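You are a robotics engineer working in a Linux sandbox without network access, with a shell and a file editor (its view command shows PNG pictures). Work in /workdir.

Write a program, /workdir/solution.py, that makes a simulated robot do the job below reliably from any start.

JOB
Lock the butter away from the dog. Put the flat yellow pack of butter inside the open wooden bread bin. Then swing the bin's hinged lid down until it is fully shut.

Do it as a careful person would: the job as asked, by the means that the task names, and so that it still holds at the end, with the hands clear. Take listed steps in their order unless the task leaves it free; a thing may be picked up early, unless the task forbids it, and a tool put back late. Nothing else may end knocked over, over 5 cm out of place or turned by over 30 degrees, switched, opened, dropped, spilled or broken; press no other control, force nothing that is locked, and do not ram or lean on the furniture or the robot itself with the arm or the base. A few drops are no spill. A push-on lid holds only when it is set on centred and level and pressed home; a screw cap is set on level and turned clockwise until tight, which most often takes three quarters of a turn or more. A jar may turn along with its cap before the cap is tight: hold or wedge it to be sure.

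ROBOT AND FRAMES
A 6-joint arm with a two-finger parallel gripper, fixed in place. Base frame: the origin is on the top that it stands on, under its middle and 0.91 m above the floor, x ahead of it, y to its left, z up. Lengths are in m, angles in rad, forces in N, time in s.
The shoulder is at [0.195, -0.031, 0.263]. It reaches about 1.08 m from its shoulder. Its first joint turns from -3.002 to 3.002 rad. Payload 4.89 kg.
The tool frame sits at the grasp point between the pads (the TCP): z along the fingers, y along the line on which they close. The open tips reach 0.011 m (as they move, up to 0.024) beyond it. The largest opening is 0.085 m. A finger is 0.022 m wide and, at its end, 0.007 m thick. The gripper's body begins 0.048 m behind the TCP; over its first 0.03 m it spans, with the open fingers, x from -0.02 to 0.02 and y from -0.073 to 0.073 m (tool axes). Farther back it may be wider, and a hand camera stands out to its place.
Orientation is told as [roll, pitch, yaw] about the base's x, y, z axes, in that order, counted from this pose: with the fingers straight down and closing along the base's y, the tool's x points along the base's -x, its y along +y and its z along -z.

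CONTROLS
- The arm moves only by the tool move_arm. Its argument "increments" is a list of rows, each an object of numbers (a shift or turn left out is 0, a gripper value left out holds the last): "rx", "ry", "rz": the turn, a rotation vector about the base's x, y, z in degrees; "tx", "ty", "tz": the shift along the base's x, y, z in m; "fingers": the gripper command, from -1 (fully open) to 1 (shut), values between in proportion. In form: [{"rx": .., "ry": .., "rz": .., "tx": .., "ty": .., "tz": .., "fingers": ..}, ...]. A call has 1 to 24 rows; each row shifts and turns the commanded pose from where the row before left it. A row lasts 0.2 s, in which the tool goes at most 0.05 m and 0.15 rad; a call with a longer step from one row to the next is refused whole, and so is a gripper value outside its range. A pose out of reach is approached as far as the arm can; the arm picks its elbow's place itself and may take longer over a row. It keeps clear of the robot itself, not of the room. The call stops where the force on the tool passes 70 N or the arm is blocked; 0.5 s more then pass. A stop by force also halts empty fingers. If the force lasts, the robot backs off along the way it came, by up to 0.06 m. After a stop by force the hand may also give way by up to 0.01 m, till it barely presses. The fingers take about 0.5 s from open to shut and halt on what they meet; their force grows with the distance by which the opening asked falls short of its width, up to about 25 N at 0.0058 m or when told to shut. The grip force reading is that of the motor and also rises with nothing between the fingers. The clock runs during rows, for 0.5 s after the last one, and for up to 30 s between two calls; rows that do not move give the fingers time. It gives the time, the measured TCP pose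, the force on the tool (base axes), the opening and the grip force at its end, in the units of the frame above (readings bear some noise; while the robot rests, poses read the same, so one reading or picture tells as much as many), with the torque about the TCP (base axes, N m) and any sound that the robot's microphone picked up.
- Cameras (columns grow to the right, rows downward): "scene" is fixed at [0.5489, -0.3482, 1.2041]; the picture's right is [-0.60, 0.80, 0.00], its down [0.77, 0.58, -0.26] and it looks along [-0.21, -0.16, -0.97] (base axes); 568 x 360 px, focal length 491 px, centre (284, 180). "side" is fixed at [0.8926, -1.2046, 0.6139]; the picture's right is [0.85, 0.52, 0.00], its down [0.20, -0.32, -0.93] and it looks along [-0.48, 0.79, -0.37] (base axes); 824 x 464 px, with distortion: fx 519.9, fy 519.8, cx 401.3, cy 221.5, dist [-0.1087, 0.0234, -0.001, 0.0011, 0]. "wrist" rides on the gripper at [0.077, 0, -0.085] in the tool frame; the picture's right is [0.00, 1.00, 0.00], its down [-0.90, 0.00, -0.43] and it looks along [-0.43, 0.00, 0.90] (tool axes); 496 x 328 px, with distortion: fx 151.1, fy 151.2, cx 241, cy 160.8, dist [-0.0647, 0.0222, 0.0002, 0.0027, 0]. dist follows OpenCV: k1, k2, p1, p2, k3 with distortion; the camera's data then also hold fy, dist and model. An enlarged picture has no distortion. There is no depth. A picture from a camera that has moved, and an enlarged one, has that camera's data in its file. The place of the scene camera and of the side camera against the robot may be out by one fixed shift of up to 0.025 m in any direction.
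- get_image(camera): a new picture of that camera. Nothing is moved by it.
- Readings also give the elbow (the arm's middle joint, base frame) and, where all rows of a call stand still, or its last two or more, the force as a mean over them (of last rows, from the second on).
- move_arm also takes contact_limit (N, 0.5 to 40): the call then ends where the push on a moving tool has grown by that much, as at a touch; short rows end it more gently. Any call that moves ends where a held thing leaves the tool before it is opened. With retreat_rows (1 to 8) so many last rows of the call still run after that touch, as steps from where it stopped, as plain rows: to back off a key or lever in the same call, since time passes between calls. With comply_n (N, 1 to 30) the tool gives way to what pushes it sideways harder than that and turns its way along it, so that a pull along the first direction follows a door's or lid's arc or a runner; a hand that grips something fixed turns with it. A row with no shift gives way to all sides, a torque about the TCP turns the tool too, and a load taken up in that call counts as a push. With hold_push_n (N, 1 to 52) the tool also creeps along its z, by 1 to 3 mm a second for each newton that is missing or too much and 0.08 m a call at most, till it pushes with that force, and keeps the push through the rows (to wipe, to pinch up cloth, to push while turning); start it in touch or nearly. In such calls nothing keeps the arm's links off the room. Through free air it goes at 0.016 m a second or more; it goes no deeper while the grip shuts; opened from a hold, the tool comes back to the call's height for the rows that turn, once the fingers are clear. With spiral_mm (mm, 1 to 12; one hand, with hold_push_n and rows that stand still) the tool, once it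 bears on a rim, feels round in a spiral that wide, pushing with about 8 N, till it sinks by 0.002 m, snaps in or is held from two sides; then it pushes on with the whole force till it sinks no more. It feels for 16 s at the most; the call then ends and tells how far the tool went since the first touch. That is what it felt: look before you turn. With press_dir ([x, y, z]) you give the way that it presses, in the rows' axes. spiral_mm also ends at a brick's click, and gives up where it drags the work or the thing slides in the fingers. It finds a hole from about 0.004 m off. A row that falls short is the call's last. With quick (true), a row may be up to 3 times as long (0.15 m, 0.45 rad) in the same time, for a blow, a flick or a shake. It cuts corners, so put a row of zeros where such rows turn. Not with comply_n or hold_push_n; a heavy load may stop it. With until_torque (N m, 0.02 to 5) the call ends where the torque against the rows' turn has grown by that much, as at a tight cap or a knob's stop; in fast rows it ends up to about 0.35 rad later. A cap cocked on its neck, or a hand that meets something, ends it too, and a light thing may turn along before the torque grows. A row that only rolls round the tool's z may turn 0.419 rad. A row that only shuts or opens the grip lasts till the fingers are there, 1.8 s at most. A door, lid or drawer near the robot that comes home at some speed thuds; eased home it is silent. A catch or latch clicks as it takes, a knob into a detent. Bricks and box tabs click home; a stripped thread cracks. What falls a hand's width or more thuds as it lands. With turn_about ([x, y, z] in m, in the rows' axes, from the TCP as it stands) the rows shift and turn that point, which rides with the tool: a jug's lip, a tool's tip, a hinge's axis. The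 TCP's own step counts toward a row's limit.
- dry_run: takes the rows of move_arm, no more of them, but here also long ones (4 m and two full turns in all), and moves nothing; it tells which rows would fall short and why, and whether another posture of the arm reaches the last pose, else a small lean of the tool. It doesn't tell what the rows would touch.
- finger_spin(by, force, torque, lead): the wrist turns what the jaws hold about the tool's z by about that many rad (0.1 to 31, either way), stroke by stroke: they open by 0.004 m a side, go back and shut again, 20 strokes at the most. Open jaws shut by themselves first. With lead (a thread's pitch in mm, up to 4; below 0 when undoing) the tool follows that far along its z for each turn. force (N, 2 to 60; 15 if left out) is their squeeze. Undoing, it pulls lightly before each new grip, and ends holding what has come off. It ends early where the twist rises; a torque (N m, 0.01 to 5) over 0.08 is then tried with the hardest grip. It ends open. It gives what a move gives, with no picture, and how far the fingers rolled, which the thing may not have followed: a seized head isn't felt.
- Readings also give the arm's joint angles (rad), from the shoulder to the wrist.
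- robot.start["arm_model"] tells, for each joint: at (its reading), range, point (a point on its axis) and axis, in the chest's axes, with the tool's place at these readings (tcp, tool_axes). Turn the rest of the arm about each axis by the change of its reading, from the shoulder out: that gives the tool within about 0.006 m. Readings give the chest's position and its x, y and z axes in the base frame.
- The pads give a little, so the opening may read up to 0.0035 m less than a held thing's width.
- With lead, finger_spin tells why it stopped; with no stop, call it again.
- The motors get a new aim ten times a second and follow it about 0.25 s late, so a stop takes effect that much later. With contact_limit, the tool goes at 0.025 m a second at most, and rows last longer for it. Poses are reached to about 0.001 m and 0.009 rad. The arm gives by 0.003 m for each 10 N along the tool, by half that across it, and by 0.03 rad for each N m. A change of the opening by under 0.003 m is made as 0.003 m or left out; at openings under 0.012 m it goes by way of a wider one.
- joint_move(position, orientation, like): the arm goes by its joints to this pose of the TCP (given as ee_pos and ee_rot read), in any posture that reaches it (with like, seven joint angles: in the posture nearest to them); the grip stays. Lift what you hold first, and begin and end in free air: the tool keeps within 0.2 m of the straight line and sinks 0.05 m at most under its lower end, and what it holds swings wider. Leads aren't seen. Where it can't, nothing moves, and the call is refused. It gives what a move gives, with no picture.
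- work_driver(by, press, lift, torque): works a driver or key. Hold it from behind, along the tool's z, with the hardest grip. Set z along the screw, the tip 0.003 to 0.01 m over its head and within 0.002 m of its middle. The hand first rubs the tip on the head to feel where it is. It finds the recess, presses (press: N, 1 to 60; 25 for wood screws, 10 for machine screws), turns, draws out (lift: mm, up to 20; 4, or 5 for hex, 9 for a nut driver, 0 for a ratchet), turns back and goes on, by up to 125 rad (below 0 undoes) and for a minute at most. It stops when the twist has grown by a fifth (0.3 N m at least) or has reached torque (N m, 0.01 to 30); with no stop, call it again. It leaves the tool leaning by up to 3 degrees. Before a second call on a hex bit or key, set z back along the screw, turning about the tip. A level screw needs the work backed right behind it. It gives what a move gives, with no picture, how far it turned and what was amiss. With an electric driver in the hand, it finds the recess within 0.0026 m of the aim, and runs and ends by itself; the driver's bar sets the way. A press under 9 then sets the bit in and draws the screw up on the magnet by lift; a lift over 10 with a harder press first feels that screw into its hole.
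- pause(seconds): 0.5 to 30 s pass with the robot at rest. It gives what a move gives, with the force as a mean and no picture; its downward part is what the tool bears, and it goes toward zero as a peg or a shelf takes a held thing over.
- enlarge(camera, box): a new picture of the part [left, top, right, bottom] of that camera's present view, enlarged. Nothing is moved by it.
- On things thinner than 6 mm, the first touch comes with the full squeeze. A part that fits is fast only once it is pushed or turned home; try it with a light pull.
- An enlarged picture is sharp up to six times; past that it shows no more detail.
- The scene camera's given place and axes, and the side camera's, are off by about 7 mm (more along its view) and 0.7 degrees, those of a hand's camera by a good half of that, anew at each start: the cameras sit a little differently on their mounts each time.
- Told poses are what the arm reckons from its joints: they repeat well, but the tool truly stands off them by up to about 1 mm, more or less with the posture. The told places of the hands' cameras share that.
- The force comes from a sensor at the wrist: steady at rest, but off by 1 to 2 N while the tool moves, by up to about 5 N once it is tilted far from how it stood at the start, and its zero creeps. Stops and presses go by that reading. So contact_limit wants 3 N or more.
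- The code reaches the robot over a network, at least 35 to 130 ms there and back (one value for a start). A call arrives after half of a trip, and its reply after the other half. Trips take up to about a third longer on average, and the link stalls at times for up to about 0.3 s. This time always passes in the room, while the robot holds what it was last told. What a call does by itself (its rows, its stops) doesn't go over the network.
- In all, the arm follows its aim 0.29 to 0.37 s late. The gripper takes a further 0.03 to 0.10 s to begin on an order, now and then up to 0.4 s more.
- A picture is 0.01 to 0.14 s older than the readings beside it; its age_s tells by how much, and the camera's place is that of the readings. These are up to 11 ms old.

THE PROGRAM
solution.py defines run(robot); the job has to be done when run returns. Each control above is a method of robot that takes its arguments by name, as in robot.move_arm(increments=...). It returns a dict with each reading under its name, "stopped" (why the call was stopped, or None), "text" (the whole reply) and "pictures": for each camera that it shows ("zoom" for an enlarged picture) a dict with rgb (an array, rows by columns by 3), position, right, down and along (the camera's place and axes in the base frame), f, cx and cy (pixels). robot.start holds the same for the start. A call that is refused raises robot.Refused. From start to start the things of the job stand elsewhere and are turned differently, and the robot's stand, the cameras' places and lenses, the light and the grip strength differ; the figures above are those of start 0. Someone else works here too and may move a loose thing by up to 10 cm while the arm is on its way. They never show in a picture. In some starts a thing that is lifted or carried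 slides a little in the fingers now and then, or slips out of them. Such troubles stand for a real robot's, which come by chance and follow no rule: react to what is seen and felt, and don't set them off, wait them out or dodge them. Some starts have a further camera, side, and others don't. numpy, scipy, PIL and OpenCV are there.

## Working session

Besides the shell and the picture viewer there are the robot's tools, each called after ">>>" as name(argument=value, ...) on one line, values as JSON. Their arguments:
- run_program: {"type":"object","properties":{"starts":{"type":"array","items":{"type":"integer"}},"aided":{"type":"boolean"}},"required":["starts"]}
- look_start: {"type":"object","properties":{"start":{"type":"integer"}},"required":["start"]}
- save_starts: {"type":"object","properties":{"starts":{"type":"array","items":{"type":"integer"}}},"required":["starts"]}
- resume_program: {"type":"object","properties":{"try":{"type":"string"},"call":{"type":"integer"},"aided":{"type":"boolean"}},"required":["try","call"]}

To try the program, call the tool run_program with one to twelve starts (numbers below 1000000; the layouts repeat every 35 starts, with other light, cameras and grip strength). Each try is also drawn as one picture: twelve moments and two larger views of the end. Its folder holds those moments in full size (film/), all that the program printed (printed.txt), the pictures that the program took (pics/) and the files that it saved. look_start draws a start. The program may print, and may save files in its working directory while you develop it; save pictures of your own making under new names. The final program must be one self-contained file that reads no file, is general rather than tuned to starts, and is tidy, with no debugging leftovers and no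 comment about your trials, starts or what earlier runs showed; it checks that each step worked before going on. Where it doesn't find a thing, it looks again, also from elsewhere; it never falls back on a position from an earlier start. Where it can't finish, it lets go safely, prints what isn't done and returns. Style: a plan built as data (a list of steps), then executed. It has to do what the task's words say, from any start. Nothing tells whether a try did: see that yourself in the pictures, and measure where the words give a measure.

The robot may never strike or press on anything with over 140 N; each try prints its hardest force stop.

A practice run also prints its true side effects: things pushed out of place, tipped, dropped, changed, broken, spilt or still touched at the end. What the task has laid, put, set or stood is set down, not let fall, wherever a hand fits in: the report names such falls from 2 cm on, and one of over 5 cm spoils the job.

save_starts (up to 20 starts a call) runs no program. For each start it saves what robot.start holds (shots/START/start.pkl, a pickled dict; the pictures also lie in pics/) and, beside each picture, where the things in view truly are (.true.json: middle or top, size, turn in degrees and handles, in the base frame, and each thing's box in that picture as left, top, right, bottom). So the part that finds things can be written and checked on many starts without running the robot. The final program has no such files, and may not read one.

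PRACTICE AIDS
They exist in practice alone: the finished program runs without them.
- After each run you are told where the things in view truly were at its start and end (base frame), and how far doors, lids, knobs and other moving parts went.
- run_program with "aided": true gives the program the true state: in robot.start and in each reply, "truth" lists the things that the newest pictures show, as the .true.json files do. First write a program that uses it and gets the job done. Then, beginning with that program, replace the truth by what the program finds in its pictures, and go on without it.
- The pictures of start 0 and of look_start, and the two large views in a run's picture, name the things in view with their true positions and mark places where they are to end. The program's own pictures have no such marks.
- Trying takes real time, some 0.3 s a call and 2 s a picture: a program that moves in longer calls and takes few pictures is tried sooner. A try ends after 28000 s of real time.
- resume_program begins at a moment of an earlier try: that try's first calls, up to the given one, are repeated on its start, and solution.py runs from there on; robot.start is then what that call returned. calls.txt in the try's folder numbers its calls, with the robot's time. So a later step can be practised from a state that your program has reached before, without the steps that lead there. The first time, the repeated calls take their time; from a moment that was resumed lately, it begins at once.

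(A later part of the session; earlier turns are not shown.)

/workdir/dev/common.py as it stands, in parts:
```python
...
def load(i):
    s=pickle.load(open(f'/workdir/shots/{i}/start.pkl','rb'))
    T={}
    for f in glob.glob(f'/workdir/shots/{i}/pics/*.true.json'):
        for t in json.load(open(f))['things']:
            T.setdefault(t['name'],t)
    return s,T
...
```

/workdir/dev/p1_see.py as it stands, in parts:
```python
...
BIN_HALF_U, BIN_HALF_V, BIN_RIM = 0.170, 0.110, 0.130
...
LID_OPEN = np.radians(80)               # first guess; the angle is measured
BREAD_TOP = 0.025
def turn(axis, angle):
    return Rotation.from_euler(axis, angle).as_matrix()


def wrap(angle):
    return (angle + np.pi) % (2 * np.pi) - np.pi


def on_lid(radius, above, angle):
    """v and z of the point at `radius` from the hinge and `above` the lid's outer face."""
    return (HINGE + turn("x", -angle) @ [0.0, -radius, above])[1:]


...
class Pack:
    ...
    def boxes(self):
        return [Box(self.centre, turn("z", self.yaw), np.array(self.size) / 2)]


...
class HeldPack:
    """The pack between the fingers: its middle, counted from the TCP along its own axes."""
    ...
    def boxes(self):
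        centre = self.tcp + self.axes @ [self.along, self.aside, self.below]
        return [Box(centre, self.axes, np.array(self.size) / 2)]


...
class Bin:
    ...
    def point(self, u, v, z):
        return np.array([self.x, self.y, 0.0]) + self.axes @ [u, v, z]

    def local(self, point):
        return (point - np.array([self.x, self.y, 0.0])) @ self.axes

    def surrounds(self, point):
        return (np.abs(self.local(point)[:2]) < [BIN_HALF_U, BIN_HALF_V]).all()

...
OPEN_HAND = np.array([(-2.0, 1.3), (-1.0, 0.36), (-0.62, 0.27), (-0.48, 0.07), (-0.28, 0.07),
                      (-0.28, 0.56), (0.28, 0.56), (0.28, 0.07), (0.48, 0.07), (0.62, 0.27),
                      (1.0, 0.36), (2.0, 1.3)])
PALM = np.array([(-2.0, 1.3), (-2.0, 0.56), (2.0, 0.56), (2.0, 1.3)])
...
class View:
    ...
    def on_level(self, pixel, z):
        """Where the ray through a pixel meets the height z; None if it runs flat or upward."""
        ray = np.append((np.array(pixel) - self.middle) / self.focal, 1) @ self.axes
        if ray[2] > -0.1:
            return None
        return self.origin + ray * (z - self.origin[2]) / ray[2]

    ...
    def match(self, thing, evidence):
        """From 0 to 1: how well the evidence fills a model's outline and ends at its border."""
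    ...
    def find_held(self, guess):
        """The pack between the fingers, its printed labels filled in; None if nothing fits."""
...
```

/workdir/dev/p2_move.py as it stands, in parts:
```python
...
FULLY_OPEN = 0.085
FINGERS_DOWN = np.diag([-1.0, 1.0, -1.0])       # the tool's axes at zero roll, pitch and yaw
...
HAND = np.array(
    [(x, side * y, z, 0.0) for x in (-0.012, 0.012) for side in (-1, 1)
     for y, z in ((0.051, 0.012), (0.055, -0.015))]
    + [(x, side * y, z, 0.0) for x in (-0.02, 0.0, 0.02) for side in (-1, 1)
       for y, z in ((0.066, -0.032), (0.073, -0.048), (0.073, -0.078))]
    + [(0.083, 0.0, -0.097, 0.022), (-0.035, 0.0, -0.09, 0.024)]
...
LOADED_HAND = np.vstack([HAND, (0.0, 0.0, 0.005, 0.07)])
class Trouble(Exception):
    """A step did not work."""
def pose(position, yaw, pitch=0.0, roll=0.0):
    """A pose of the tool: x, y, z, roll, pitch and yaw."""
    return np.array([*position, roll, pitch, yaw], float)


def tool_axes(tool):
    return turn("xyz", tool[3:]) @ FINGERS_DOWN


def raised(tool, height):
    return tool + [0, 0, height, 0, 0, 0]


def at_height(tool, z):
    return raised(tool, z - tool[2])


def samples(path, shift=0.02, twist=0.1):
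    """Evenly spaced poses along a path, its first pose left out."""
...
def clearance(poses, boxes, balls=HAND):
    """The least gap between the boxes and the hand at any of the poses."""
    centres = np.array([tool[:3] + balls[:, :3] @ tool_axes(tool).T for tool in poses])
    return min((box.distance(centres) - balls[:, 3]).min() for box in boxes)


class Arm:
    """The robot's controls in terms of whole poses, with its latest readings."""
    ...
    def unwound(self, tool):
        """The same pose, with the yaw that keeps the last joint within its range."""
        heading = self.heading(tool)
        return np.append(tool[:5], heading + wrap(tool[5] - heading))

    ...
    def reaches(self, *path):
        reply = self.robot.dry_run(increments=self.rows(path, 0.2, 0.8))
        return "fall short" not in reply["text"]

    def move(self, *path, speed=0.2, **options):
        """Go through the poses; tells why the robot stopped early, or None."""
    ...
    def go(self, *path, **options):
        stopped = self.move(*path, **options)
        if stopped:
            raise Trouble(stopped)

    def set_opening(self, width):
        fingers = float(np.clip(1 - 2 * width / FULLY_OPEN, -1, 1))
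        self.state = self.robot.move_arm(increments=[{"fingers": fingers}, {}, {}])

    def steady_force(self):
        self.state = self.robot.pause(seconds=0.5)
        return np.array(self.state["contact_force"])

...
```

```bash
cd /workdir/dev; cat > p3_job.py <<'E'


# ------------------------------------------------------------------------------------- the job

LOOKOUT = 0.42          # height of the TCP for looking round; it clears the open lid
HOVER = 0.07            # height over the grasp for the last look at the pack
GRIP_DEPTH = 0.020      # how far under the pack's top the TCP grips
MARGIN = 0.025          # gap that free moves keep from the bin
OFF_LID = 0.06          # roll that keeps the wrist off the overhanging lid
GATE = (-0.29, -0.035)  # u and v beside the bin, from where the hand reaches in
LID_RADIUS = 0.185      # how far from the hinge the fingertips push the lid

# Pitch and roll that a grasp may have, for a pack near the robot's foot or the bin's wall.
LEANS = list(itertools.product((0.0, -0.15, -0.3), (0.0, 0.1, -0.1, 0.2, -0.2, 0.3, -0.3)))


@dataclass
class Hold:
    """How the pack is held."""
    pitch: float            # of the hand, with the pack level
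    drop: float             # from the TCP down to the pack's underside, as gripped
    first_seen: HeldPack = None
    slide: float = 0.0      # how far it has slid in the fingers since


class Job:
    def __init__(self, robot):
        self.arm = Arm(robot)
        self.bin = self.pack = self.hold = None
        self.stowed = self.shut = False
        self.way_out = []

    # Places and ways

    def at_bin(self, u, v, z, pitch=0.0, roll=0.0):
        """A pose in the bin's axes, with u counted away from the robot."""
        side = -np.sign(self.bin.local(np.zeros(3))[0])
        yaw = self.bin.yaw + (0.0 if side > 0 else np.pi)
        return pose(self.bin.point(side * u, v, z), yaw, pitch, side * roll)

    def carrying(self, u, v, underside, roll=0.0):
        """The pose that holds the pack level with its underside at a given height."""
        return self.at_bin(u, v, underside + self.hold.drop + self.hold.slide, self.hold.pitch, roll)

    def at_lid(self, radius, above, angle):
        """The pose with the shut fingers' tips at a point of the lid, clear of its knob."""
        tips = self.at_bin(-0.12, *on_lid(radius, above, angle), pitch=-0.5, roll=-0.25)
        return tips - np.append(0.02 * tool_axes(tips)[:, 2], np.zeros(3))

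    def route(self, goal):
        """Up, across and down to the goal, no higher than the bin makes it needful."""
        here, goal = self.arm.tool, self.arm.unwound(goal)
        balls = LOADED_HAND if self.hold else HAND
        for level in np.arange(0.0, LOOKOUT + 0.01, 0.02):
            ends = [at_height(tool, max(tool[2], level)) for tool in (here, goal)]
            if clearance(ends + samples(ends), self.bin.boxes(), balls) > MARGIN:
                break
        return [*ends, goal]

    def travel(self, goal):
        self.arm.go(*self.route(goal), speed=0.15 if self.hold else 0.2)

    def reach_in(self, goal, **options):
        self.way_out.append(self.arm.tool)
        self.arm.go(goal, **options)

    def back_out(self):
        way, self.way_out = self.way_out[::-1], []
        if way:
            self.arm.go(*way, speed=0.1)

    # Finding things

    def views_for_bin(self):
        """The fixed cameras, then all cameras with the hand over what the scene camera faces."""
        arm = self.arm
        for camera in arm.fixed_cameras:
            yield arm.view(camera)
        scene = arm.view("scene")
        aim = scene.on_level(scene.middle, 0.0)[:2]
        for distance, pitch in ((0.45, -0.5), (0.65, -0.2)):
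            place = distance * aim / np.linalg.norm(aim)
            arm.go(pose([*place, LOOKOUT + 0.08], np.arctan2(aim[1], aim[0]), pitch))
            yield arm.view("wrist", OPEN_HAND)
            for camera in arm.fixed_cameras:
                yield arm.view(camera)

    def find_bin(self):
        self.arm.set_opening(FULLY_OPEN)
        for view in self.views_for_bin():
            found = view.find_bin()
            if found:
                self.bin = found
                return
        raise Trouble("the bread bin is nowhere to be seen")

    def measure_bin(self):
        for _ in range(3):
            self.travel(self.at_bin(-0.15, -0.05, LOOKOUT, pitch=-0.3))
            view = self.arm.view("wrist", OPEN_HAND)
            found = view.find_bin(self.bin, 0.8) or view.find_bin(None, 0.8)
            if found is None:
                break
            before, self.bin = self.bin, found
            if np.hypot(found.x - before.x, found.y - before.y) < 0.06:
                return
        raise Trouble("the hand's camera does not show the bin where it was seen")

    def pack_in(self, view, least_match):
        """The pack on the counter or in the bin; yellow things behind the bin do not count."""
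        pack = view.find_pack(0.0, least_match)
        if pack and self.bin.surrounds(pack.centre):
            return view.find_pack(BREAD_TOP, least_match)
        return pack if pack and self.bin.local(pack.centre)[1] < BIN_HALF_V + 0.1 else None

    def places_for_pack(self):
        """Where the fixed cameras show the pack, then all round the bin."""
        for camera in self.arm.fixed_cameras:
            pack = self.pack_in(self.arm.view(camera), 0.4)
            if pack:
                yield pack.centre
        for u, v in ((-0.05, -0.05), (-0.3, -0.1), (-0.5, -0.05), (0.0, -0.22)):
            yield self.at_bin(u, v, 0.0)

    def find_pack(self):
        for place in self.places_for_pack():
            self.travel(pose([*place[:2], LOOKOUT], self.at_bin(0, 0, 0)[5]))
            self.pack = self.pack_in(self.arm.view("wrist", OPEN_HAND), 0.6)
            if self.pack:
                self.stowed = self.lies_in_bin(self.pack)
                return
        raise Trouble("the pack of butter is nowhere to be seen")

    def lies_in_bin(self, pack):
        return self.bin.surrounds(pack.centre) and pack.foot + pack.size[2] < BIN_RIM

    # Moving the pack

    def best_grasp(self):
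        """The most upright grasp across the pack that is clear of the bin and within reach."""
        pack, options = self.pack, []
        for flip, (pitch, roll) in itertools.product((0.0, np.pi), LEANS):
            z = pack.size[2] - GRIP_DEPTH + pack.size[1] / 2 * abs(roll)
            grasp = self.arm.unwound(pose([pack.x, pack.y, z], pack.yaw + flip, pitch, roll))
            gap = clearance(samples([raised(grasp, HOVER), grasp]), self.bin.boxes())
            cost = (abs(pitch) + 2 * abs(roll) + 0.04 * abs(grasp[5] - self.arm.tool[5])
                    + 40 * max(0.012 - gap, 0.0))
            if gap > 0.0:
                options.append((cost, grasp))
        for _, grasp in sorted(options, key=lambda option: option[0]):
            if self.arm.reaches(*self.route(raised(grasp, HOVER)), raised(grasp, -0.005)):
                return grasp
        raise Trouble("the hand cannot get at the pack")

    def line_up(self):
        """Hover over the pack till it is seen twice at the same place."""
        for _ in range(6):
            self.travel(raised(self.best_grasp(), HOVER))
            found = self.pack_in(self.arm.view("wrist", OPEN_HAND), 0.5)
            if found is None:
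                raise Trouble("the pack is no longer under the hand")
            before, self.pack = self.pack, found
            if np.linalg.norm(found.centre - before.centre) < 0.005:
                return
        raise Trouble("the pack does not keep still")

    def grip(self):
        grasp = self.best_grasp()
        self.travel(raised(grasp, HOVER))
        self.arm.go(grasp, contact_limit=6)
        self.arm.set_opening(0.0)
        self.hold = Hold(pitch=grasp[4], drop=self.pack.size[2] - GRIP_DEPTH)
        self.check_hold()

    def has_pack(self):
        return self.hold is not None and abs(self.arm.opening - self.pack.size[1]) < 0.007

    def check_hold(self):
        """Feel and see that the pack is in the fingers, and note how far it has slid."""
        if not self.has_pack():
            raise Trouble("the fingers do not hold the pack")
        tool, hold, size = self.arm.tool, self.hold, self.pack.size
        guess = HeldPack(tool[:3], tool_axes(tool) @ turn("y", -hold.pitch), size,
                         below=hold.drop - size[2] / 2)
        seen = self.arm.view("wrist", PALM).find_held(guess)
        if seen is None:
            raise Trouble("the pack sits askew in the fingers")
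        hold.first_seen = hold.first_seen or seen
        hold.slide = min(abs(seen.below - hold.first_seen.below), 0.03)
        if hold.slide > 0.022 or abs(seen.along) > 0.03:
            raise Trouble("the pack is held by too little")

    def lift(self):
        self.arm.go(raised(self.arm.tool, HOVER), speed=0.1)
        self.check_hold()

    def carry(self):
        self.travel(self.carrying(*GATE, BIN_RIM + 0.03))
        self.check_hold()

    def put_in(self):
        """In over the near end, in front of the lid's overhang, and down onto the bread."""
        if self.bin.lid < np.radians(68):
            raise Trouble("the lid is not open far enough")
        self.reach_in(self.carrying(-0.04, GATE[1], BIN_RIM + 0.03, OFF_LID), speed=0.15)
        self.check_hold()
        self.reach_in(self.carrying(-0.025, -0.025, BIN_RIM - 0.025, OFF_LID), contact_limit=6)
        self.reach_in(self.carrying(-0.012, -0.006, BREAD_TOP + 0.02, OFF_LID), contact_limit=6)
        self.set_down()

    def set_down(self):
        """Creep down till the pack's weight is borne, let go and draw the hand back."""
        arm = self.arm
        self.way_out.append(arm.tool)
        hanging = arm.steady_force()[2]
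        for _ in range(5):
            touched = arm.move(raised(arm.tool, -0.0115), speed=0.0025, contact_limit=3)
            if touched or arm.steady_force()[2] - hanging > 1.8:
                break
        else:
            raise Trouble("nothing bears the pack")
        arm.set_opening(self.pack.size[1] + 0.013)
        self.hold = None
        self.back_out()
        arm.set_opening(FULLY_OPEN)

    def check_stowed(self):
        self.travel(self.at_bin(-0.05, -0.05, LOOKOUT))
        pack = self.pack_in(self.arm.view("wrist", OPEN_HAND), 0.6)
        self.stowed = pack is not None and self.lies_in_bin(pack)
        if not self.stowed:
            raise Trouble("the pack is not seen lying in the bin")

    # Shutting the lid

    def swing_lid(self):
        """Push the lid down along its arc with the fingertips, and feel that it lies on the rim."""
        arm, angle = self.arm, self.bin.lid
        arm.set_opening(0.0)
        arm.go(self.at_lid(LID_RADIUS + 0.085, 0.04, LID_OPEN), self.at_lid(LID_RADIUS, 0.04, angle),
               speed=0.15)
        arm.go(*(self.at_lid(LID_RADIUS, 0.01, step) for step in np.linspace(angle, 0.06, 12)),
               contact_limit=15)
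        home = self.at_lid(LID_RADIUS, 0.0, 0.0)
        touched = arm.move(raised(home, -0.005), speed=0.005, contact_limit=5)
        if not touched or abs(arm.tool[2] - home[2] - 0.003) > 0.004:
            raise Trouble("the lid does not rest on the rim")
        self.bin = replace(self.bin, lid=0.0)
        arm.go(raised(arm.tool, HOVER))
        arm.set_opening(FULLY_OPEN)

    def check_shut(self):
        self.measure_bin()
        self.shut = self.bin.lid < 0.15
        if not self.shut:
            raise Trouble("the lid still stands open")

    # After a trouble

    def free_hand(self):
        """Leave the bin, set a held pack down on the counter and rise with the fingers open."""
        self.back_out()
        if self.has_pack():
            self.travel(self.carrying(GATE[0] - 0.05, GATE[1], BIN_RIM))
            self.arm.move(self.carrying(GATE[0] - 0.05, GATE[1], 0.02), contact_limit=6)
            self.set_down()
        self.hold = None
        self.arm.set_opening(FULLY_OPEN)
        self.arm.go(at_height(self.arm.tool, max(self.arm.tool[2], 0.25)))


@dataclass
class Step:
    name: str
    action: callable
    on_trouble: str         # the step from which the work is taken up again
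    with_pack: bool = False  # left out once the pack lies in the bin


PLAN = [
    Step("find the bin", Job.find_bin, "find the bin"),
    Step("measure the bin", Job.measure_bin, "find the bin"),
    Step("find the pack", Job.find_pack, "measure the bin"),
    Step("line up over the pack", Job.line_up, "find the pack", with_pack=True),
    Step("grip the pack", Job.grip, "measure the bin", with_pack=True),
    Step("lift the pack", Job.lift, "measure the bin", with_pack=True),
    Step("carry the pack to the bin", Job.carry, "measure the bin", with_pack=True),
    Step("lay the pack into the bin", Job.put_in, "measure the bin", with_pack=True),
    Step("see that the pack is in", Job.check_stowed, "measure the bin", with_pack=True),
    Step("measure the lid", Job.measure_bin, "measure the lid"),
    Step("swing the lid down", Job.swing_lid, "measure the lid"),
    Step("see that the lid is shut", Job.check_shut, "measure the lid"),
]
MOST_TROUBLES = 10


def run(robot):
    job = Job(robot)
    names = [step.name for step in PLAN]
    index = troubles = 0
    while index < len(PLAN) and troubles < MOST_TROUBLES:
        step = PLAN[index]
        try:
            if not (step.with_pack and job.stowed):
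                step.action(job)
            index += 1
        except (Trouble, robot.Refused) as trouble:
            print(f"Could not {step.name}: {trouble}.")
            troubles += 1
            index = names.index(step.on_trouble)
            try:
                job.free_hand()
            except (Trouble, robot.Refused) as further:
                print(f"Could not free the hand: {further}.")
    if not job.stowed:
        print("Not done: the butter is not in the bread bin.")
    if not job.shut:
        print("Not done: the bin's lid is not shut.")
    if job.stowed and job.shut:
        print("Done: the butter is in the bread bin and the lid is shut.")
E
cat > spy.py <<'E'


import pickle, sys, builtins
TRUTH = {}
def log(*a):
    with open("log.txt", "a") as f: builtins.print(*a, file=f)
def print(*a):
    log("PRINT", *a); builtins.print(*a)
def _noted(name, kind):
    orig = getattr(View, name)
    def f(view, *a, **k):
        m = orig(view, *a, **k)
        if m is None: log("  SEE", kind, None); return m
        if kind == "held":
            log(f"  SEE held along {m.along*1e3:.1f} aside {m.aside*1e3:.1f} below {m.below*1e3:.1f}"); return m
        ev = view.wood if kind == "bin" else view.butter
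        t = TRUTH.get("bread bin inside" if kind == "bin" else "salted butter box")
        out = f"  SEE {kind} {m.x:.4f} {m.y:.4f} yaw {np.degrees(m.yaw):.1f} match {view.match(m, ev):.2f} " + (f"lid {np.degrees(m.lid):.1f}" if kind == "bin" else f"h {m.size[2]} foot {m.foot}")
        if t:
            c = t.get("centre", t.get("top")); e = turn("z", m.yaw).T @ [m.x - c[0], m.y - c[1], 0] * 1e3
            out += f" ERR {e[0]:.1f} {e[1]:.1f} {np.degrees(wrap(2*(m.yaw - np.radians(t['yaw'])))/2):.1f}"
        log(out); return m
    setattr(View, name, f)
_noted("find_bin", "bin"); _noted("find_pack", "pack"); _noted("find_held", "held")
class Spy:
    def __init__(s, robot):
        s.robot = robot; s.start = robot.start; s.Refused = robot.Refused; s.n = 0; s.state = robot.start; s.take(robot.start); s.hist = []
        for c, p in robot.start["pictures"].items(): pickle.dump((p, dict(TRUTH), {k: robot.start[k] for k in ("ee_pos", "ee_rot", "grip_width")}), open(f"v000_{c}.pkl", "wb"))
    def take(s, r):
        for t in r.get("truth", []): TRUTH[t["name"]] = t
    def __getattr__(s, name):
        def call(**kw):
            r = getattr(s.robot, name)(**kw); s.n += 1; s.take(r)
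            who = sys._getframe(1)
            while who.f_code.co_name in ("move", "go", "view", "set_opening", "steady_force", "reaches", "travel", "reach_in"): who = who.f_back
            who = f"{who.f_code.co_name}"
            if "ee_pos" in r and name != "get_image":
                s.state = r; b = TRUTH.get("salted butter box"); extra = ""; rel = None
                if b:
                    rel = (np.array(b["centre"]) - r["ee_pos"]) @ turn("xyz", r["ee_rot"]) @ FINGERS_DOWN
                    extra = f"B {b['centre']} {b['yaw']} tilt {b['tilt']}" + (f" rel {np.round(rel * 1e3).astype(int)}" if np.linalg.norm(rel) < 0.06 else "") + f" lid {TRUTH['bread bin lid']['now']}"
                other = [l for l in r["text"].split("\n") if l.split(":")[0] not in ("t", "ee_pos", "ee_rot", "contact_force", "wrist_torque", "grip_width", "grip_force", "joint angles", "elbow", "chest position", "chest axes") and not l.startswith(("joints allow", "mean force"))]; other = [o.split(";")[0] for o in other]
                log(s.n, who, name[:5], len(kw.get("increments", [])), "t", r["t"], np.round(r["ee_pos"], 4).tolist(), np.round(r["ee_rot"], 2).tolist(), "F", r["contact_force"], "w", r["grip_width"], extra, *other)
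                s.hist.append(dict(n=s.n, who=who, t=r["t"], pos=r["ee_pos"], rot=r["ee_rot"], w=r["grip_width"], F=r["contact_force"], stopped=r["stopped"], rel=rel, truth=dict(TRUTH), q=r["joint angles"]))
                pickle.dump(s.hist, open("hist.pkl", "wb"))
            elif name == "dry_run" and "short" in r["text"]: log(s.n, who, r["text"][:110])
            for c, p in r.get("pictures", {}).items():
                pickle.dump((p, dict(TRUTH), {k: s.state[k] for k in ("ee_pos", "ee_rot", "grip_width")}), open(f"v{s.n:03d}_{c}.pkl", "wb")); log(s.n, who, "picture", c)
            return r
        return call
_run = run
def run(robot):
    _run(Spy(robot))
E
cat > mk.sh <<'E'
#!/bin/bash
cd /workdir/dev
if [ "$1" = final ]; then cat p1_see.py p2_move.py p3_job.py > ../solution.py
else cat p1_see.py p2_move.py p3_job.py spy.py $1 > ../solution.py; fi
python -c "import ast;ast.parse(open('../solution.py').read())"
E
chmod +x mk.sh; ./mk.sh
cat > summ.py <<'E'
import sys,glob,pickle,numpy as np,os,re
for d in sorted(glob.glob(f'/workdir/runs/{sys.argv[1]}_start*'),key=lambda d:int(d.split('start')[-1])):
    if not os.path.exists(d+'/hist.pkl'): print(d,'no hist'); continue
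    H=pickle.load(open(d+'/hist.pkl','rb')); ev=[]; prev=None
    for h in H:
        T=h['truth']
        if 'salted butter box' not in T or 'bread bin inside' not in T: continue
        b=T['salted butter box']; B=T['bread bin inside']; C=np.array(B.get('centre',B.get('top'))); a=np.radians(B['yaw']); c=np.array(b['centre'])
        loc=lambda p:'(%.3f,%.3f,%.3f)'%((p-C)[:2]@[np.cos(a),np.sin(a)],(p-C)[:2]@[-np.sin(a),np.cos(a)],p[2])
        held=0.04<h['w']<0.07 and np.linalg.norm(h['rel'])<0.06
        if prev:
            ph,pc,pC,pa,pheld=prev
            if np.linalg.norm(C-pC)>0.002 or abs(a-pa)>0.02: ev.append(f"{h['n']}:{h['who']} BIN moved {np.linalg.norm(C-pC)*1e3:.0f}mm {np.degrees(a-pa):.0f}deg")
            if held and pheld and np.linalg.norm(h['rel']-ph['rel'])>0.003: ev.append(f"{h['n']}:{h['who']} slide {np.round((h['rel']-ph['rel'])*1e3).astype(int).tolist()} tilt {b['tilt']}")
            if not held and not pheld and np.linalg.norm(c-pc)>0.004: ev.append(f"{h['n']}:{h['who']} moved {loc(pc)}->{loc(c)}")
            if h['stopped'] and 'left' in h['stopped']: ev.append(f"{h['n']}:{h['who']} SLIP hand {loc(np.array(h['pos']))} pack {loc(c)} tilt {b['tilt']}")
            if held and not pheld and (abs(h['rot'][0])+abs(h['rot'][1])>0.05): ev.append(f"{h['n']} lean {np.round(h['rot'][:2],2).tolist()} F {h['F']}")
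        prev=(h,c,C,a,held)
    pr=[l[6:].strip() for l in open(d+'/log.txt') if l.startswith('PRINT')]
    lid=[h for h in H if h['who']=='swing_lid' and h['stopped']]
    end=f"end {loc(c)} tilt {b['tilt']} lid {T['bread bin lid']['now']}" if prev else ''
    print(d.split('start')[-1], f"t {H[-1]['t']:.0f}", end, 'touch',[h['pos'][2] for h in lid], '|', '; '.join(ev), '|', ' / '.join(p[:90] if not p.startswith('Done') else 'Done' for p in pr))
E
```

```text
(no output)
```

>>> run_program(starts=[3,8,12,34], aided=true)

```text
start 3: the program ran to its end; ended at 125 s after 120 calls; force stops 0; side effects: pressed on wall window with the arm or base; picture: runs/013_start3/film.png
truly, at the start (base frame, m): salted butter box middle [0.195, -0.315, 0.023], turned 38.0 degrees; bread bin inside top [0.665, -0.608, 0.012], turned -45.0 degrees; bread bin lid middle [0.725, -0.548, 0.253], turned to 80.0 degrees (shut 0.0, open 88.0); lavender stalk middle [0.768, -0.197, 0.314], turned -46.0 degrees; short lavender stalk middle [0.788, -0.159, 0.297], turned -45.0 degrees; extractor wall switch middle [0.425, 0.113, 0.174], turned to -9.0 degrees (shut -9.0, open 9.0); black paint brush middle [0.802, -0.166, 0.301], turned -48.0 degrees; red ribbon bow middle [0.714, -0.184, 0.235], turned -45.0 degrees; white brush pot middle [0.785, -0.176, 0.263], turned -45.0 degrees; spray trigger middle [0.686, -0.275, 0.213], turned to -0.0 degrees (shut 0.0, open 22.0)
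truly, at the end (base frame, m): salted butter box middle [0.197, -0.221, 0.023], turned 47.0 degrees; bread bin inside top [0.665, -0.608, 0.012], turned -45.0 degrees; bread bin lid middle [0.725, -0.548, 0.253], turned to 80.0 degrees (shut 0.0, open 88.0)
truly, parts that move: bread bin lid turns from 0 (shut) to 88 (open) degrees: 80 at the start, 80 to 80 on the way, 80 at the end; extractor wall switch turns from -9 (shut) to 9 (open) degrees: -9 at the start, -9 to -9 on the way, -9 at the end; spray trigger turns from 0 (shut) to 22 (open) degrees: -0 at the start, -0 to -0 on the way, -0 at the end
Could not line up over the pack: the hand cannot get at the pack.
Could not find the pack: stopped in row 13: the arm was blocked (upper arm on something outside); the commanded pose is now the measured one.
Could not find the pack: stopped in row 14: the arm was blocked (upper arm on something outside); the commanded pose is now the measured one.
Could not find the pack: stopped in row 14: the arm was blocked (upper arm on something outside); the commanded pose is now the measured one.
Could not find the pack: stopped in row 14: the arm was blocked (upper arm on something outside); the commanded pose is now the measured one.
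Could not find the pack: stopped in row 14: the arm was blocked (upper arm on something outside); the commanded pose is now the measured one.
Could not find the pack: stopped in row 14: the arm was blocked (upper arm on something outside); the commanded pose is now the measured one.
Could not find the pack: stopped in row 14: the arm was blocked (upper arm on something outside); the commanded pose is now the measured one.
Could not find the pack: stopped in row 14: the arm was blocked (upper arm on something outside); the commanded pose is now the measured one.
Could not find the pack: stopped in row 14: the arm was blocked (upper arm on something outside); the commanded pose is now the measured one.
Not done: the butter is not in the bread bin.
Not done: the bin's lid is not shut.

start 8: the program ran to its end; ended at 111 s after 72 calls; force stops 0; side effects: pressed on wall window with the arm or base; picture: runs/013_start8/film.png
truly, at the start (base frame, m): salted butter box middle [0.304, 0.153, 0.023], turned -110.0 degrees; bread bin inside top [0.608, 0.594, 0.012], turned 45.0 degrees; bread bin lid middle [0.548, 0.654, 0.253], turned to 80.0 degrees (shut 0.0, open 88.0)
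truly, at the end (base frame, m): salted butter box middle [0.304, 0.153, 0.023], turned -110.0 degrees; bread bin inside top [0.608, 0.594, 0.012], turned 45.0 degrees; bread bin lid middle [0.548, 0.654, 0.253], turned to 80.0 degrees (shut 0.0, open 88.0)
truly, parts that move: bread bin lid turns from 0 (shut) to 88 (open) degrees: 80 at the start, 80 to 80 on the way, 80 at the end; spray trigger turns from 0 (shut) to 22 (open) degrees: -0 at the start, -0 to -0 on the way, -0 at the end
Could not find the pack: stopped in row 14: the arm was blocked; the commanded pose is now the measured one.
Could not find the pack: stopped in row 14: the arm was blocked (upper arm on something outside); the commanded pose is now the measured one.
Could not find the pack: stopped in row 14: the arm was blocked (upper arm on something outside); the commanded pose is now the measured one.
Could not find the pack: stopped in row 14: the arm was blocked (upper arm on something outside); the commanded pose is now the measured one.
Could not find the pack: stopped in row 14: the arm was blocked; the commanded pose is now the measured one.
Could not find the pack: stopped in row 14: the arm was blocked (upper arm on something outside); the commanded pose is now the measured one.
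Could not find the pack: stopped in row 14: the arm was blocked (upper arm on something outside); the commanded pose is now the measured one.
Could not find the pack: stopped in row 14: the arm was blocked (upper arm on something outside); the commanded pose is now the measured one.
Could not find the pack: stopped in row 14: the arm was blocked (upper arm on something outside); the commanded pose is now the measured one.
Could not find the pack: stopped in row 14: the arm was blocked; the commanded pose is now the measured one.
Not done: the butter is not in the bread bin.
Not done: the bin's lid is not shut.

start 12: the program ran to its end; ended at 275 s after 162 calls; force stops 0; side effects: none; picture: runs/013_start12/film.png
truly, at the start (base frame, m): salted butter box middle [0.421, -0.639, 0.023], turned 8.0 degrees; bread bin inside top [0.665, -0.608, 0.012], turned -45.0 degrees; bread bin lid middle [0.724, -0.548, 0.253], turned to 80.0 degrees (shut 0.0, open 88.0)
truly, at the end (base frame, m): salted butter box middle [0.646, -0.601, 0.047], turned -45.0 degrees; bread bin lid middle [0.663, -0.609, 0.138], turned to -0.0 degrees (shut 0.0, open 88.0); slice of bread middle [0.611, -0.556, 0.018]; bread bin middle [0.665, -0.608, 0.065], turned -45.0 degrees; spray trigger middle [0.686, -0.275, 0.213], turned to -0.0 degrees (shut 0.0, open 22.0); kitchen spray bottle middle [0.709, -0.299, 0.134], turned -45.0 degrees; succulent tray middle [0.833, -0.288, 0.239], turned -45.0 degrees; soap plunger middle [0.93, -0.513, 0.151], slid to -0.0 (shut 0.0, open 0.014); red ribbon bow middle [0.713, -0.185, 0.235], turned -45.0 degrees; lavender stalk middle [0.768, -0.198, 0.314], turned -46.0 degrees
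truly, parts that move: bread bin lid turns from 0 (shut) to 88 (open) degrees: 80 at the start, -0 to 80 on the way, -0 at the end; spray trigger turns from 0 (shut) to 22 (open) degrees: -0 at the start, -0 to -0 on the way, -0 at the end; window top drawer slides from 0 (shut) to 420 (open) mm: 0 at the start, 0 to 0 on the way, 0 at the end; window second drawer slides from 0 (shut) to 420 (open) mm: 0 at the start, 0 to 0 on the way, 0 at the end; left cupboard right door turns from 0 (shut) to 100 (open) degrees: 0 at the start, 0 to 0 on the way, 0 at the end; soap plunger slides from 0 (shut) to 14 (open) mm: -0 at the start, -0 to -0 on the way, -0 at the end
Could not lift the pack: stopped in row 4: the held thing left the tool; the commanded pose is now the measured one.
Could not lift the pack: stopped in row 4: the held thing left the tool; the commanded pose is now the measured one.
Could not lift the pack: stopped in row 4: the held thing left the tool; the commanded pose is now the measured one.
Could not lift the pack: stopped in row 4: the held thing left the tool; the commanded pose is now the measured one.
Could not swing the lid down: the lid does not rest on the rim.
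Could not swing the lid down: the lid does not rest on the rim.
Could not swing the lid down: the lid does not rest on the rim.
Could not swing the lid down: the lid does not rest on the rim.
Could not swing the lid down: the lid does not rest on the rim.
Could not swing the lid down: the lid does not rest on the rim.
Not done: the bin's lid is not shut.

start 34: the program ran to its end; ended at 261 s after 125 calls; force stops 0; side effects: none; picture: runs/013_start34/film.png
truly, at the start (base frame, m): salted butter box middle [0.281, 0.153, 0.023], turned -53.0 degrees; bread bin inside top [0.643, 0.629, 0.012], turned 45.0 degrees; bread bin lid middle [0.584, 0.689, 0.253], turned to 80.0 degrees (shut 0.0, open 88.0)
truly, at the end (base frame, m): salted butter box middle [0.636, 0.614, 0.047], turned -135.0 degrees; bread bin inside top [0.643, 0.629, 0.012], turned 45.0 degrees; bread bin lid middle [0.645, 0.628, 0.138], turned to -0.0 degrees (shut 0.0, open 88.0); slice of bread middle [0.591, 0.576, 0.019]; bread bin middle [0.643, 0.629, 0.065], turned 45.0 degrees; slice of bread middle [0.687, 0.671, 0.019]; kitchen spray bottle middle [0.334, 0.674, 0.134], turned 45.0 degrees; bin liner roll middle [0.285, 0.534, 0.028], turned 13.0 degrees; succulent tray middle [0.324, 0.798, 0.239], turned 45.0 degrees; soap plunger middle [0.548, 0.894, 0.151], slid to -0.0 (shut 0.0, open 0.014); red ribbon bow middle [0.22, 0.678, 0.235], turned 45.0 degrees; lavender stalk middle [0.233, 0.732, 0.314], turned 44.0 degrees
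truly, parts that move: bread bin lid turns from 0 (shut) to 88 (open) degrees: 80 at the start, -0 to 80 on the way, -0 at the end; spray trigger turns from 0 (shut) to 22 (open) degrees: -0 at the start, -0 to -0 on the way, -0 at the end; extractor wall switch turns from -9 (shut) to 9 (open) degrees: -9 at the start, -9 to -9 on the way, -9 at the end; soap plunger slides from 0 (shut) to 14 (open) mm: -0 at the start, -0 to -0 on the way, -0 at the end
Could not swing the lid down: the lid does not rest on the rim.
Could not swing the lid down: the lid does not rest on the rim.
Could not swing the lid down: the lid does not rest on the rim.
Could not swing the lid down: the lid does not rest on the rim.
Could not swing the lid down: the lid does not rest on the rim.
Could not swing the lid down: the lid does not rest on the rim.
Could not swing the lid down: the lid does not rest on the rim.
Could not swing the lid down: the lid does not rest on the rim.
Could not swing the lid down: the lid does not rest on the rim.
Could not swing the lid down: the lid does not rest on the rim.
Not done: the bin's lid is not shut.
```

```bash
cd /workdir; python dev/summ.py 013 | cut -c1-700; for s in 3 8; do echo == $s; cut -c1-260 runs/013_start$s/log.txt | grep -v picture | head -$([ $s = 3 ] && echo 28 || echo 9); done
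```

```text
3 t 125 end (-0.605,-0.057,0.023) tilt 0 lid 80.0 touch [] | 9:line_up moved (-0.540,-0.125,0.023)->(-0.573,-0.090,0.023); 23:line_up moved (-0.573,-0.090,0.023)->(-0.605,-0.057,0.023) | Could not line up over the pack: the hand cannot get at the pack. / Could not find the pack: stopped in row 13: the arm was blocked (upper arm on something ou / Could not find the pack: stopped in row 14: the arm was blocked (upper arm on something ou / Could not find the pack: stopped in row 14: the arm was blocked (upper arm on something ou / Could not find the pack: stopped in row 14: the arm was blocked (upper arm on something ou / Could not find the pack: stopped in row 14: the arm was blocked (upper ar
8 t 111 end (-0.527,-0.097,0.023) tilt 0 lid 80.0 touch [] |  | Could not find the pack: stopped in row 14: the arm was blocked; the commanded pose is now / Could not find the pack: stopped in row 14: the arm was blocked (upper arm on something ou / Could not find the pack: stopped in row 14: the arm was blocked (upper arm on something ou / Could not find the pack: stopped in row 14: the arm was blocked (upper arm on something ou / Could not find the pack: stopped in row 14: the arm was blocked; the commanded pose is now / Could not find the pack: stopped in row 14: the arm was blocked (upper arm on something ou / Could not find the pack: stopped in row 14: the arm was blocked (upper arm on 
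12 t 275 end (-0.018,-0.008,0.047) tilt 0 lid -0.0 touch [0.1694, 0.1696, 0.1694, 0.1696, 0.1695, 0.1695] | 19:lift SLIP hand (-0.148,-0.194,0.095) pack (-0.149,-0.194,0.023) tilt 0; 28:line_up moved (-0.149,-0.194,0.023)->(-0.206,-0.192,0.023); 31:line_up moved (-0.206,-0.192,0.023)->(-0.245,-0.192,0.023); 41:lift SLIP hand (-0.242,-0.191,0.095) pack (-0.244,-0.193,0.023) tilt 0; 60:lift SLIP hand (-0.239,-0.193,0.095) pack (-0.241,-0.194,0.023) tilt 0; 79:lift SLIP hand (-0.237,-0.195,0.095) pack (-0.237,-0.196,0.023) tilt 0; 102:put_in slide [0, -1, 5] tilt 3; 104:put_in slide [0, 0, 5] tilt 4 | Could not lift the pack: stopped in row 4: the held thing left the tool; the commanded pos / C
34 t 261 end (-0.016,-0.006,0.047) tilt 0 lid -0.0 touch [0.1698, 0.1698, 0.1696, 0.17, 0.1698, 0.1699, 0.1699, 0.1697, 0.1698, 0.1697] | 27 lean [0.1, 0.0] F [-0.7, -0.4, -1.2] | Could not swing the lid down: the lid does not rest on the rim. / Could not swing the lid down: the lid does not rest on the rim. / Could not swing the lid down: the lid does not rest on the rim. / Could not swing the lid down: the lid does not rest on the rim. / Could not swing the lid down: the lid does not rest on the rim. / Could not swing the lid down: the lid does not rest on the rim. / Could not swing the lid down: the lid does not rest on the rim. / Could not swing the lid down: the lid does not rest on the
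== 3
1 find_bin move_ 3 t 1.4 [0.4962, -0.0311, 0.5402] [0.0, 0.0, 0.0] F [-0.1, 0.1, 0.2] w 0.0851 B [0.195, -0.315, 0.023] 38.0 tilt 0 lid 80.0
  SEE bin 0.6706 -0.5955 yaw -45.0 match 0.95 lid 78.5 ERR -4.9 12.8 -0.0
3 measure_bin move_ 15 t 5.6 [0.5277, -0.525, 0.42] [-0.0, -0.3, -0.78] F [-1.8, 0.3, -1.4] w 0.0851 B [0.195, -0.315, 0.023] 38.0 tilt 0 lid 80.0
  SEE bin 0.6634 -0.6090 yaw -45.1 match 0.92 lid 80.3 ERR -0.4 -1.8 -0.1
  SEE pack 0.1968 -0.3076 yaw 36.9 match 0.84 h 0.045 foot 0.0 ERR 5.8 4.8 -1.1
6 find_pack move_ 12 t 9.2 [0.1979, -0.3074, 0.42] [0.0, 0.0, -0.79] F [-0.1, -0.6, 0.1] w 0.0851 B [0.195, -0.315, 0.023] 38.0 tilt 0 lid 80.0
  SEE pack 0.1933 -0.3172 yaw 38.4 match 0.96 h 0.045 foot 0.0 ERR -2.7 -0.6 0.4
9 line_up move_ 13 t 12.8 [0.1932, -0.3177, 0.0961] [-0.0, -0.0, 0.67] F [-0.6, 0.0, 0.1] w 0.0851 B [0.196, -0.266, 0.023] 43.0 tilt 0 lid 80.0
  SEE pack 0.1998 -0.2593 yaw 43.8 match 0.85 h 0.045 foot 0.0 ERR -0.9 -6.5 -0.2
11 best_grasp would fall short: row 4 (row 4: the arm would meet the robot's body; short by 0.052 m and 0.0 rad; no clear po
12 best_grasp would fall short: row 7 (row 7: the arm would meet the robot's body; short by 0.052 m and 0.0 rad; no clear po
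13 best_grasp would fall short: row 4 (row 4: the arm would meet the robot's body; short by 0.052 m and 0.0 rad; no clear po
14 best_grasp would fall short: row 4 (row 4: the arm would meet the robot's body; short by 0.039 m and 0.0 rad; no clear po
15 best_grasp would fall short: row 4 (row 4: the arm would meet the robot's body; short by 0.058 m and 0.0 rad; no clear po
16 best_grasp would fall short: row 8 (row 8: the arm would meet the robot's body; short by 0.05 m and 0.0 rad; no clear pos
17 best_grasp would fall short: row 4 (row 4: the arm would meet the robot's body; short by 0.052 m and 0.0 rad; no clear po
18 best_grasp would fall short: row 7 (row 7: the arm would meet the robot's body; short by 0.062 m and 0.0 rad; no clear po
19 best_grasp would fall short: row 7 (row 7: the arm would meet the robot's body; short by 0.041 m and 0.0 rad; no clear po
20 best_grasp would fall short: row 4 (row 4: the arm would meet the robot's body; short by 0.039 m and 0.0 rad; no clear po
21 best_grasp would fall short: row 4 (row 4: the arm would meet the robot's body; short by 0.056 m and 0.0 rad; no clear po
23 line_up move_ 5 t 15.9 [0.1993, -0.2592, 0.1014] [0.2, 0.0, 0.76] F [-0.1, -0.1, 0.4] w 0.0851 B [0.197, -0.221, 0.023] 47.0 tilt 0 lid 80.0
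  SEE pack 0.1999 -0.2231 yaw 47.0 match 0.89 h 0.045 foot 0.0 ERR 0.5 -3.6 -0.0
25 best_grasp would fall short: row 4 (row 4: the arm would meet the robot's body; short by 0.075 m and 0.0 rad; no clear po
26 best_grasp would fall short: row 5, 6, 7, 8 (row 5: the arm would meet the robot's body; short by 0.002 m and 0.175 rad; 
27 best_grasp would fall short: row 4 (row 4: the arm would meet the robot's body; short by 0.061 m and 0.0 rad; no clear po
28 best_grasp would fall short: row 4 (row 4: the arm would meet the robot's body; short by 0.042 m and 0.0 rad; no clear po
29 best_grasp would fall short: row 2, 3, 4 (row 2: the arm would meet the robot's body; short by 0.009 m and 0.07 rad; no c
30 best_grasp would fall short: row 4, 5, 6, 7, 8 (row 4: the arm would meet the robot's body; short by 0.003 m and 0.227 ra
== 8
1 find_bin move_ 3 t 1.4 [0.526, 0.1027, 0.533] [0.0, 0.0, 0.0] F [-0.1, -0.3, -0.1] w 0.0851 B [0.304, 0.153, 0.023] -110.0 tilt 0 lid 80.0
  SEE bin 0.6084 0.5786 yaw 44.8 match 0.97 lid 80.5 ERR -10.6 -11.2 -0.2
3 measure_bin move_ 11 t 4.9 [0.5374, 0.4375, 0.4197] [-0.0, -0.3, 0.78] F [-0.1, 0.5, -0.5] w 0.0851 B [0.304, 0.153, 0.023] -110.0 tilt 0 lid 80.0
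  SEE bin 0.6076 0.5988 yaw 45.1 match 0.94 lid 78.6 ERR 3.1 3.6 0.1
  SEE pack None
  SEE pack 0.2708 0.0740 yaw 63.1 match 0.63 h 0.045 foot 0.0 ERR -85.5 -6.2 -6.9
7 find_pack move_ 14 t 12.0 [0.2957, 0.1093, 0.4176] [0.01, -0.04, 0.79] F [1.1, 1.1, -0.2] w 0.0851 B [0.304, 0.153, 0.023] -110.0 tilt 0 lid 80.0 the upper arm leant on something, up to 246 N hardest press of base, trunk or arm so far: 246 N stops so far: 1 
PRINT Could not find the pack: stopped in row 14: the arm was blocked; the commanded pose is now the measured one.
8 free_hand move_ 3 t 13.4 [0.3001, 0.1146, 0.4179] [0.01, -0.05, 0.79] F [0.3, 0.2, 0.2] w 0.0851 B [0.304, 0.153, 0.023] -110.0 tilt 0 lid 80.0 hardest press of base, trunk or arm so far: 246 N stops so far: 1
```

```bash
cd /workdir; grep -E "^[0-9]+ (grip|lift|carry|put_in|check_hold)|held" runs/013_start12/log.txt | grep -v picture | cut -c1-220 | head -50; grep swing_lid runs/013_start34/log.txt | head -5 | cut -c1-260
```

```text
15 grip move_ 3 t 14.2 [0.424, -0.6398, 0.0943] [0.0, -0.0, 0.15] F [-0.3, -0.4, 0.2] w 0.0852 B [0.421, -0.639, 0.023] 8.0 tilt 0 lid 80.0
16 grip move_ 2 t 17.7 [0.4232, -0.6402, 0.0252] [0.0, 0.01, 0.15] F [-0.4, 0.1, 0.3] w 0.0852 B [0.421, -0.639, 0.023] 8.0 tilt 0 rel [2 2 2] lid 80.0
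17 grip move_ 3 t 19.3 [0.4232, -0.6402, 0.0252] [0.0, 0.01, 0.14] F [0.6, 0.0, -0.1] w 0.0648 B [0.421, -0.641, 0.023] 8.0 tilt 0 rel [2 0 2] lid 80.0
  SEE held along 4.2 aside -2.2 below -0.7
19 lift move_ 4 t 20.9 [0.4237, -0.6405, 0.0953] [0.0, 0.01, 0.14] F [-0.1, -0.4, -0.1] w 0.014 B [0.422, -0.64, 0.023] 7.0 tilt 0 lid 80.0 stopped in row 4: the held thing left the tool
PRINT Could not lift the pack: stopped in row 4: the held thing left the tool; the commanded pose is now the measured one.
37 grip move_ 3 t 38.5 [0.3577, -0.5727, 0.0953] [0.0, 0.0, 0.13] F [0.2, -0.8, -0.1] w 0.0848 B [0.356, -0.57, 0.023] 7.0 tilt 0 lid 80.0
38 grip move_ 2 t 42.1 [0.3585, -0.5717, 0.0246] [0.0, 0.0, 0.12] F [0.2, -0.1, 0.2] w 0.0848 B [0.356, -0.57, 0.023] 7.0 tilt 0 rel [2 2 2] lid 80.0
39 grip move_ 3 t 43.9 [0.3584, -0.5718, 0.025] [0.0, 0.0, 0.12] F [0.0, 0.2, 0.2] w 0.0652 B [0.356, -0.572, 0.023] 7.0 tilt 0 rel [2 0 2] lid 80.0
  SEE held along 4.8 aside -2.2 below -1.0
41 lift move_ 4 t 45.5 [0.359, -0.5721, 0.0949] [-0.0, -0.0, 0.12] F [0.3, -0.6, -0.1] w 0.0072 B [0.356, -0.572, 0.023] 7.0 tilt 0 lid 80.0 stopped in row 4: the held thing left the tool
PRINT Could not lift the pack: stopped in row 4: the held thing left the tool; the commanded pose is now the measured one.
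56 grip move_ 3 t 61.4 [0.3585, -0.5749, 0.0952] [0.0, 0.0, 0.11] F [0.0, -0.6, -0.2] w 0.0852 B [0.356, -0.572, 0.023] 7.0 tilt 0 lid 80.0
57 grip move_ 2 t 65.0 [0.3592, -0.5741, 0.0249] [-0.0, 0.0, 0.11] F [0.4, -0.1, 0.0] w 0.0852 B [0.356, -0.572, 0.023] 7.0 tilt 0 rel [3 2 2] lid 80.0
58 grip move_ 3 t 66.6 [0.3588, -0.5745, 0.0251] [-0.0, 0.0, 0.12] F [-0.7, -0.3, 0.8] w 0.0652 B [0.356, -0.575, 0.023] 6.0 tilt 0 rel [3 0 2] lid 80.0
  SEE held along 4.6 aside -2.3 below -0.8
60 lift move_ 4 t 68.2 [0.3594, -0.5751, 0.0952] [-0.0, 0.0, 0.11] F [-0.1, 0.0, -0.1] w 0.0 B [0.357, -0.575, 0.023] 7.0 tilt 0 lid 80.0 stopped in row 4: the held thing left the tool
PRINT Could not lift the pack: stopped in row 4: the held thing left the tool; the commanded pose is now the measured one.
75 grip move_ 3 t 84.2 [0.3591, -0.5781, 0.0953] [0.0, 0.0, 0.12] F [0.5, 0.1, -0.6] w 0.0852 B [0.357, -0.575, 0.023] 7.0 tilt 0 lid 80.0
76 grip move_ 2 t 87.8 [0.3593, -0.5778, 0.025] [-0.0, -0.0, 0.12] F [0.4, -0.3, 0.1] w 0.0852 B [0.357, -0.575, 0.023] 7.0 tilt 0 rel [2 3 2] lid 80.0
77 grip move_ 3 t 90.0 [0.3593, -0.5778, 0.0252] [-0.0, -0.0, 0.12] F [-0.7, -0.6, 0.0] w 0.0648 B [0.357, -0.578, 0.023] 7.0 tilt 0 rel [2 0 2] lid 80.0
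  SEE held along 4.1 aside -2.4 below -1.1
79 lift move_ 4 t 91.7 [0.3595, -0.578, 0.0951] [0.0, -0.01, 0.12] F [-0.1, -0.3, -0.6] w 0.0268 B [0.359, -0.579, 0.023] 6.0 tilt 0 lid 80.0 stopped in row 4: the held thing left the tool
PRINT Could not lift the pack: stopped in row 4: the held thing left the tool; the commanded pose is now the measured one.
94 grip move_ 3 t 108.0 [0.3611, -0.5823, 0.0954] [0.0, 0.0, 0.09] F [0.2, 0.1, -0.3] w 0.0852 B [0.359, -0.579, 0.023] 6.0 tilt 0 lid 80.0
95 grip move_ 2 t 111.5 [0.3607, -0.5818, 0.0242] [-0.0, -0.0, 0.09] F [0.5, -0.2, 0.1] w 0.0852 B [0.359, -0.579, 0.023] 6.0 tilt 0 rel [1 3 1] lid 80.0
96 grip move_ 3 t 113.3 [0.3607, -0.5815, 0.0243] [0.0, -0.0, 0.09] F [0.1, -0.8, 0.0] w 0.0648 B [0.359, -0.582, 0.023] 5.0 tilt 0 rel [2 0 1] lid 80.0
  SEE held along 3.7 aside -2.6 below -1.9
98 lift move_ 4 t 115.0 [0.361, -0.5812, 0.0943] [0.0, -0.0, 0.09] F [0.3, -0.8, -3.1] w 0.0648 B [0.359, -0.581, 0.092] 5.0 tilt 0 rel [2 0 2] lid 80.0
  SEE held along 3.8 aside -2.5 below -1.4
100 carry move_ 11 t 118.1 [0.4281, -0.4289, 0.1856] [0.0, -0.0, -0.78] F [0.4, -0.5, -2.3] w 0.0648 B [0.427, -0.427, 0.184] -45.0 tilt 0 rel [2 1 2] lid 80.0
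  SEE held along 3.6 aside -3.1 below -2.3
102 put_in move_ 9 t 120.8 [0.6052, -0.6038, 0.1855] [0.06, 0.0, -0.79] F [0.3, -0.5, -2.3] w 0.0648 B [0.604, -0.602, 0.179] -45.0 tilt 3 rel [2 0 7] lid 80.0
  SEE held along 4.7 aside -3.4 below 2.0
104 put_in move_ 2 t 124.0 [0.624, -0.6084, 0.1344] [0.06, -0.0, -0.78] F [0.1, -1.0, -2.8] w 0.0648 B [0.623, -0.606, 0.123] -45.0 tilt 4 rel [ 2  0 11] lid 80.0
105 put_in move_ 2 t 127.3 [0.6452, -0.6036, 0.0734] [0.07, -0.0, -0.78] F [0.2, -0.5, -2.5] w 0.0648 B [0.644, -0.601, 0.063] -45.0 tilt 4 rel [ 3  0 10] lid 80.0
48 swing_lid move_ 3 t 64.4 [0.5739, 0.4904, 0.4197] [0.0, -0.3, 0.78] F [-0.2, -0.8, -0.4] w 0.0 B [0.636, 0.614, 0.047] -135.0 tilt 0 lid 80.0
49 swing_lid move_ 9 t 66.9 [0.4714, 0.6221, 0.3507] [-0.25, -0.5, 0.8] F [-0.2, -0.8, -0.3] w 0.0 B [0.636, 0.614, 0.047] -135.0 tilt 0 lid 80.0
50 swing_lid move_ 12 t 78.5 [0.6013, 0.492, 0.1823] [-0.25, -0.5, 0.8] F [0.0, 0.0, -0.4] w 0.0 B [0.636, 0.614, 0.047] -135.0 tilt 0 lid 3.9
51 swing_lid move_ 24 t 82.5 [0.6025, 0.4925, 0.1698] [-0.25, -0.5, 0.78] F [0.5, -0.9, 1.3] w 0.0 B [0.636, 0.614, 0.047] -135.0 tilt 0 lid -0.0 stopped in row 17: the force on the tool changed by as much as was asked
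56 swing_lid move_ 3 t 89.8 [0.5744, 0.491, 0.4203] [0.0, -0.3, 0.79] F [0.8, -1.2, -0.1] w 0.0 B [0.636, 0.614, 0.047] -135.0 tilt 0 lid -0.0
```

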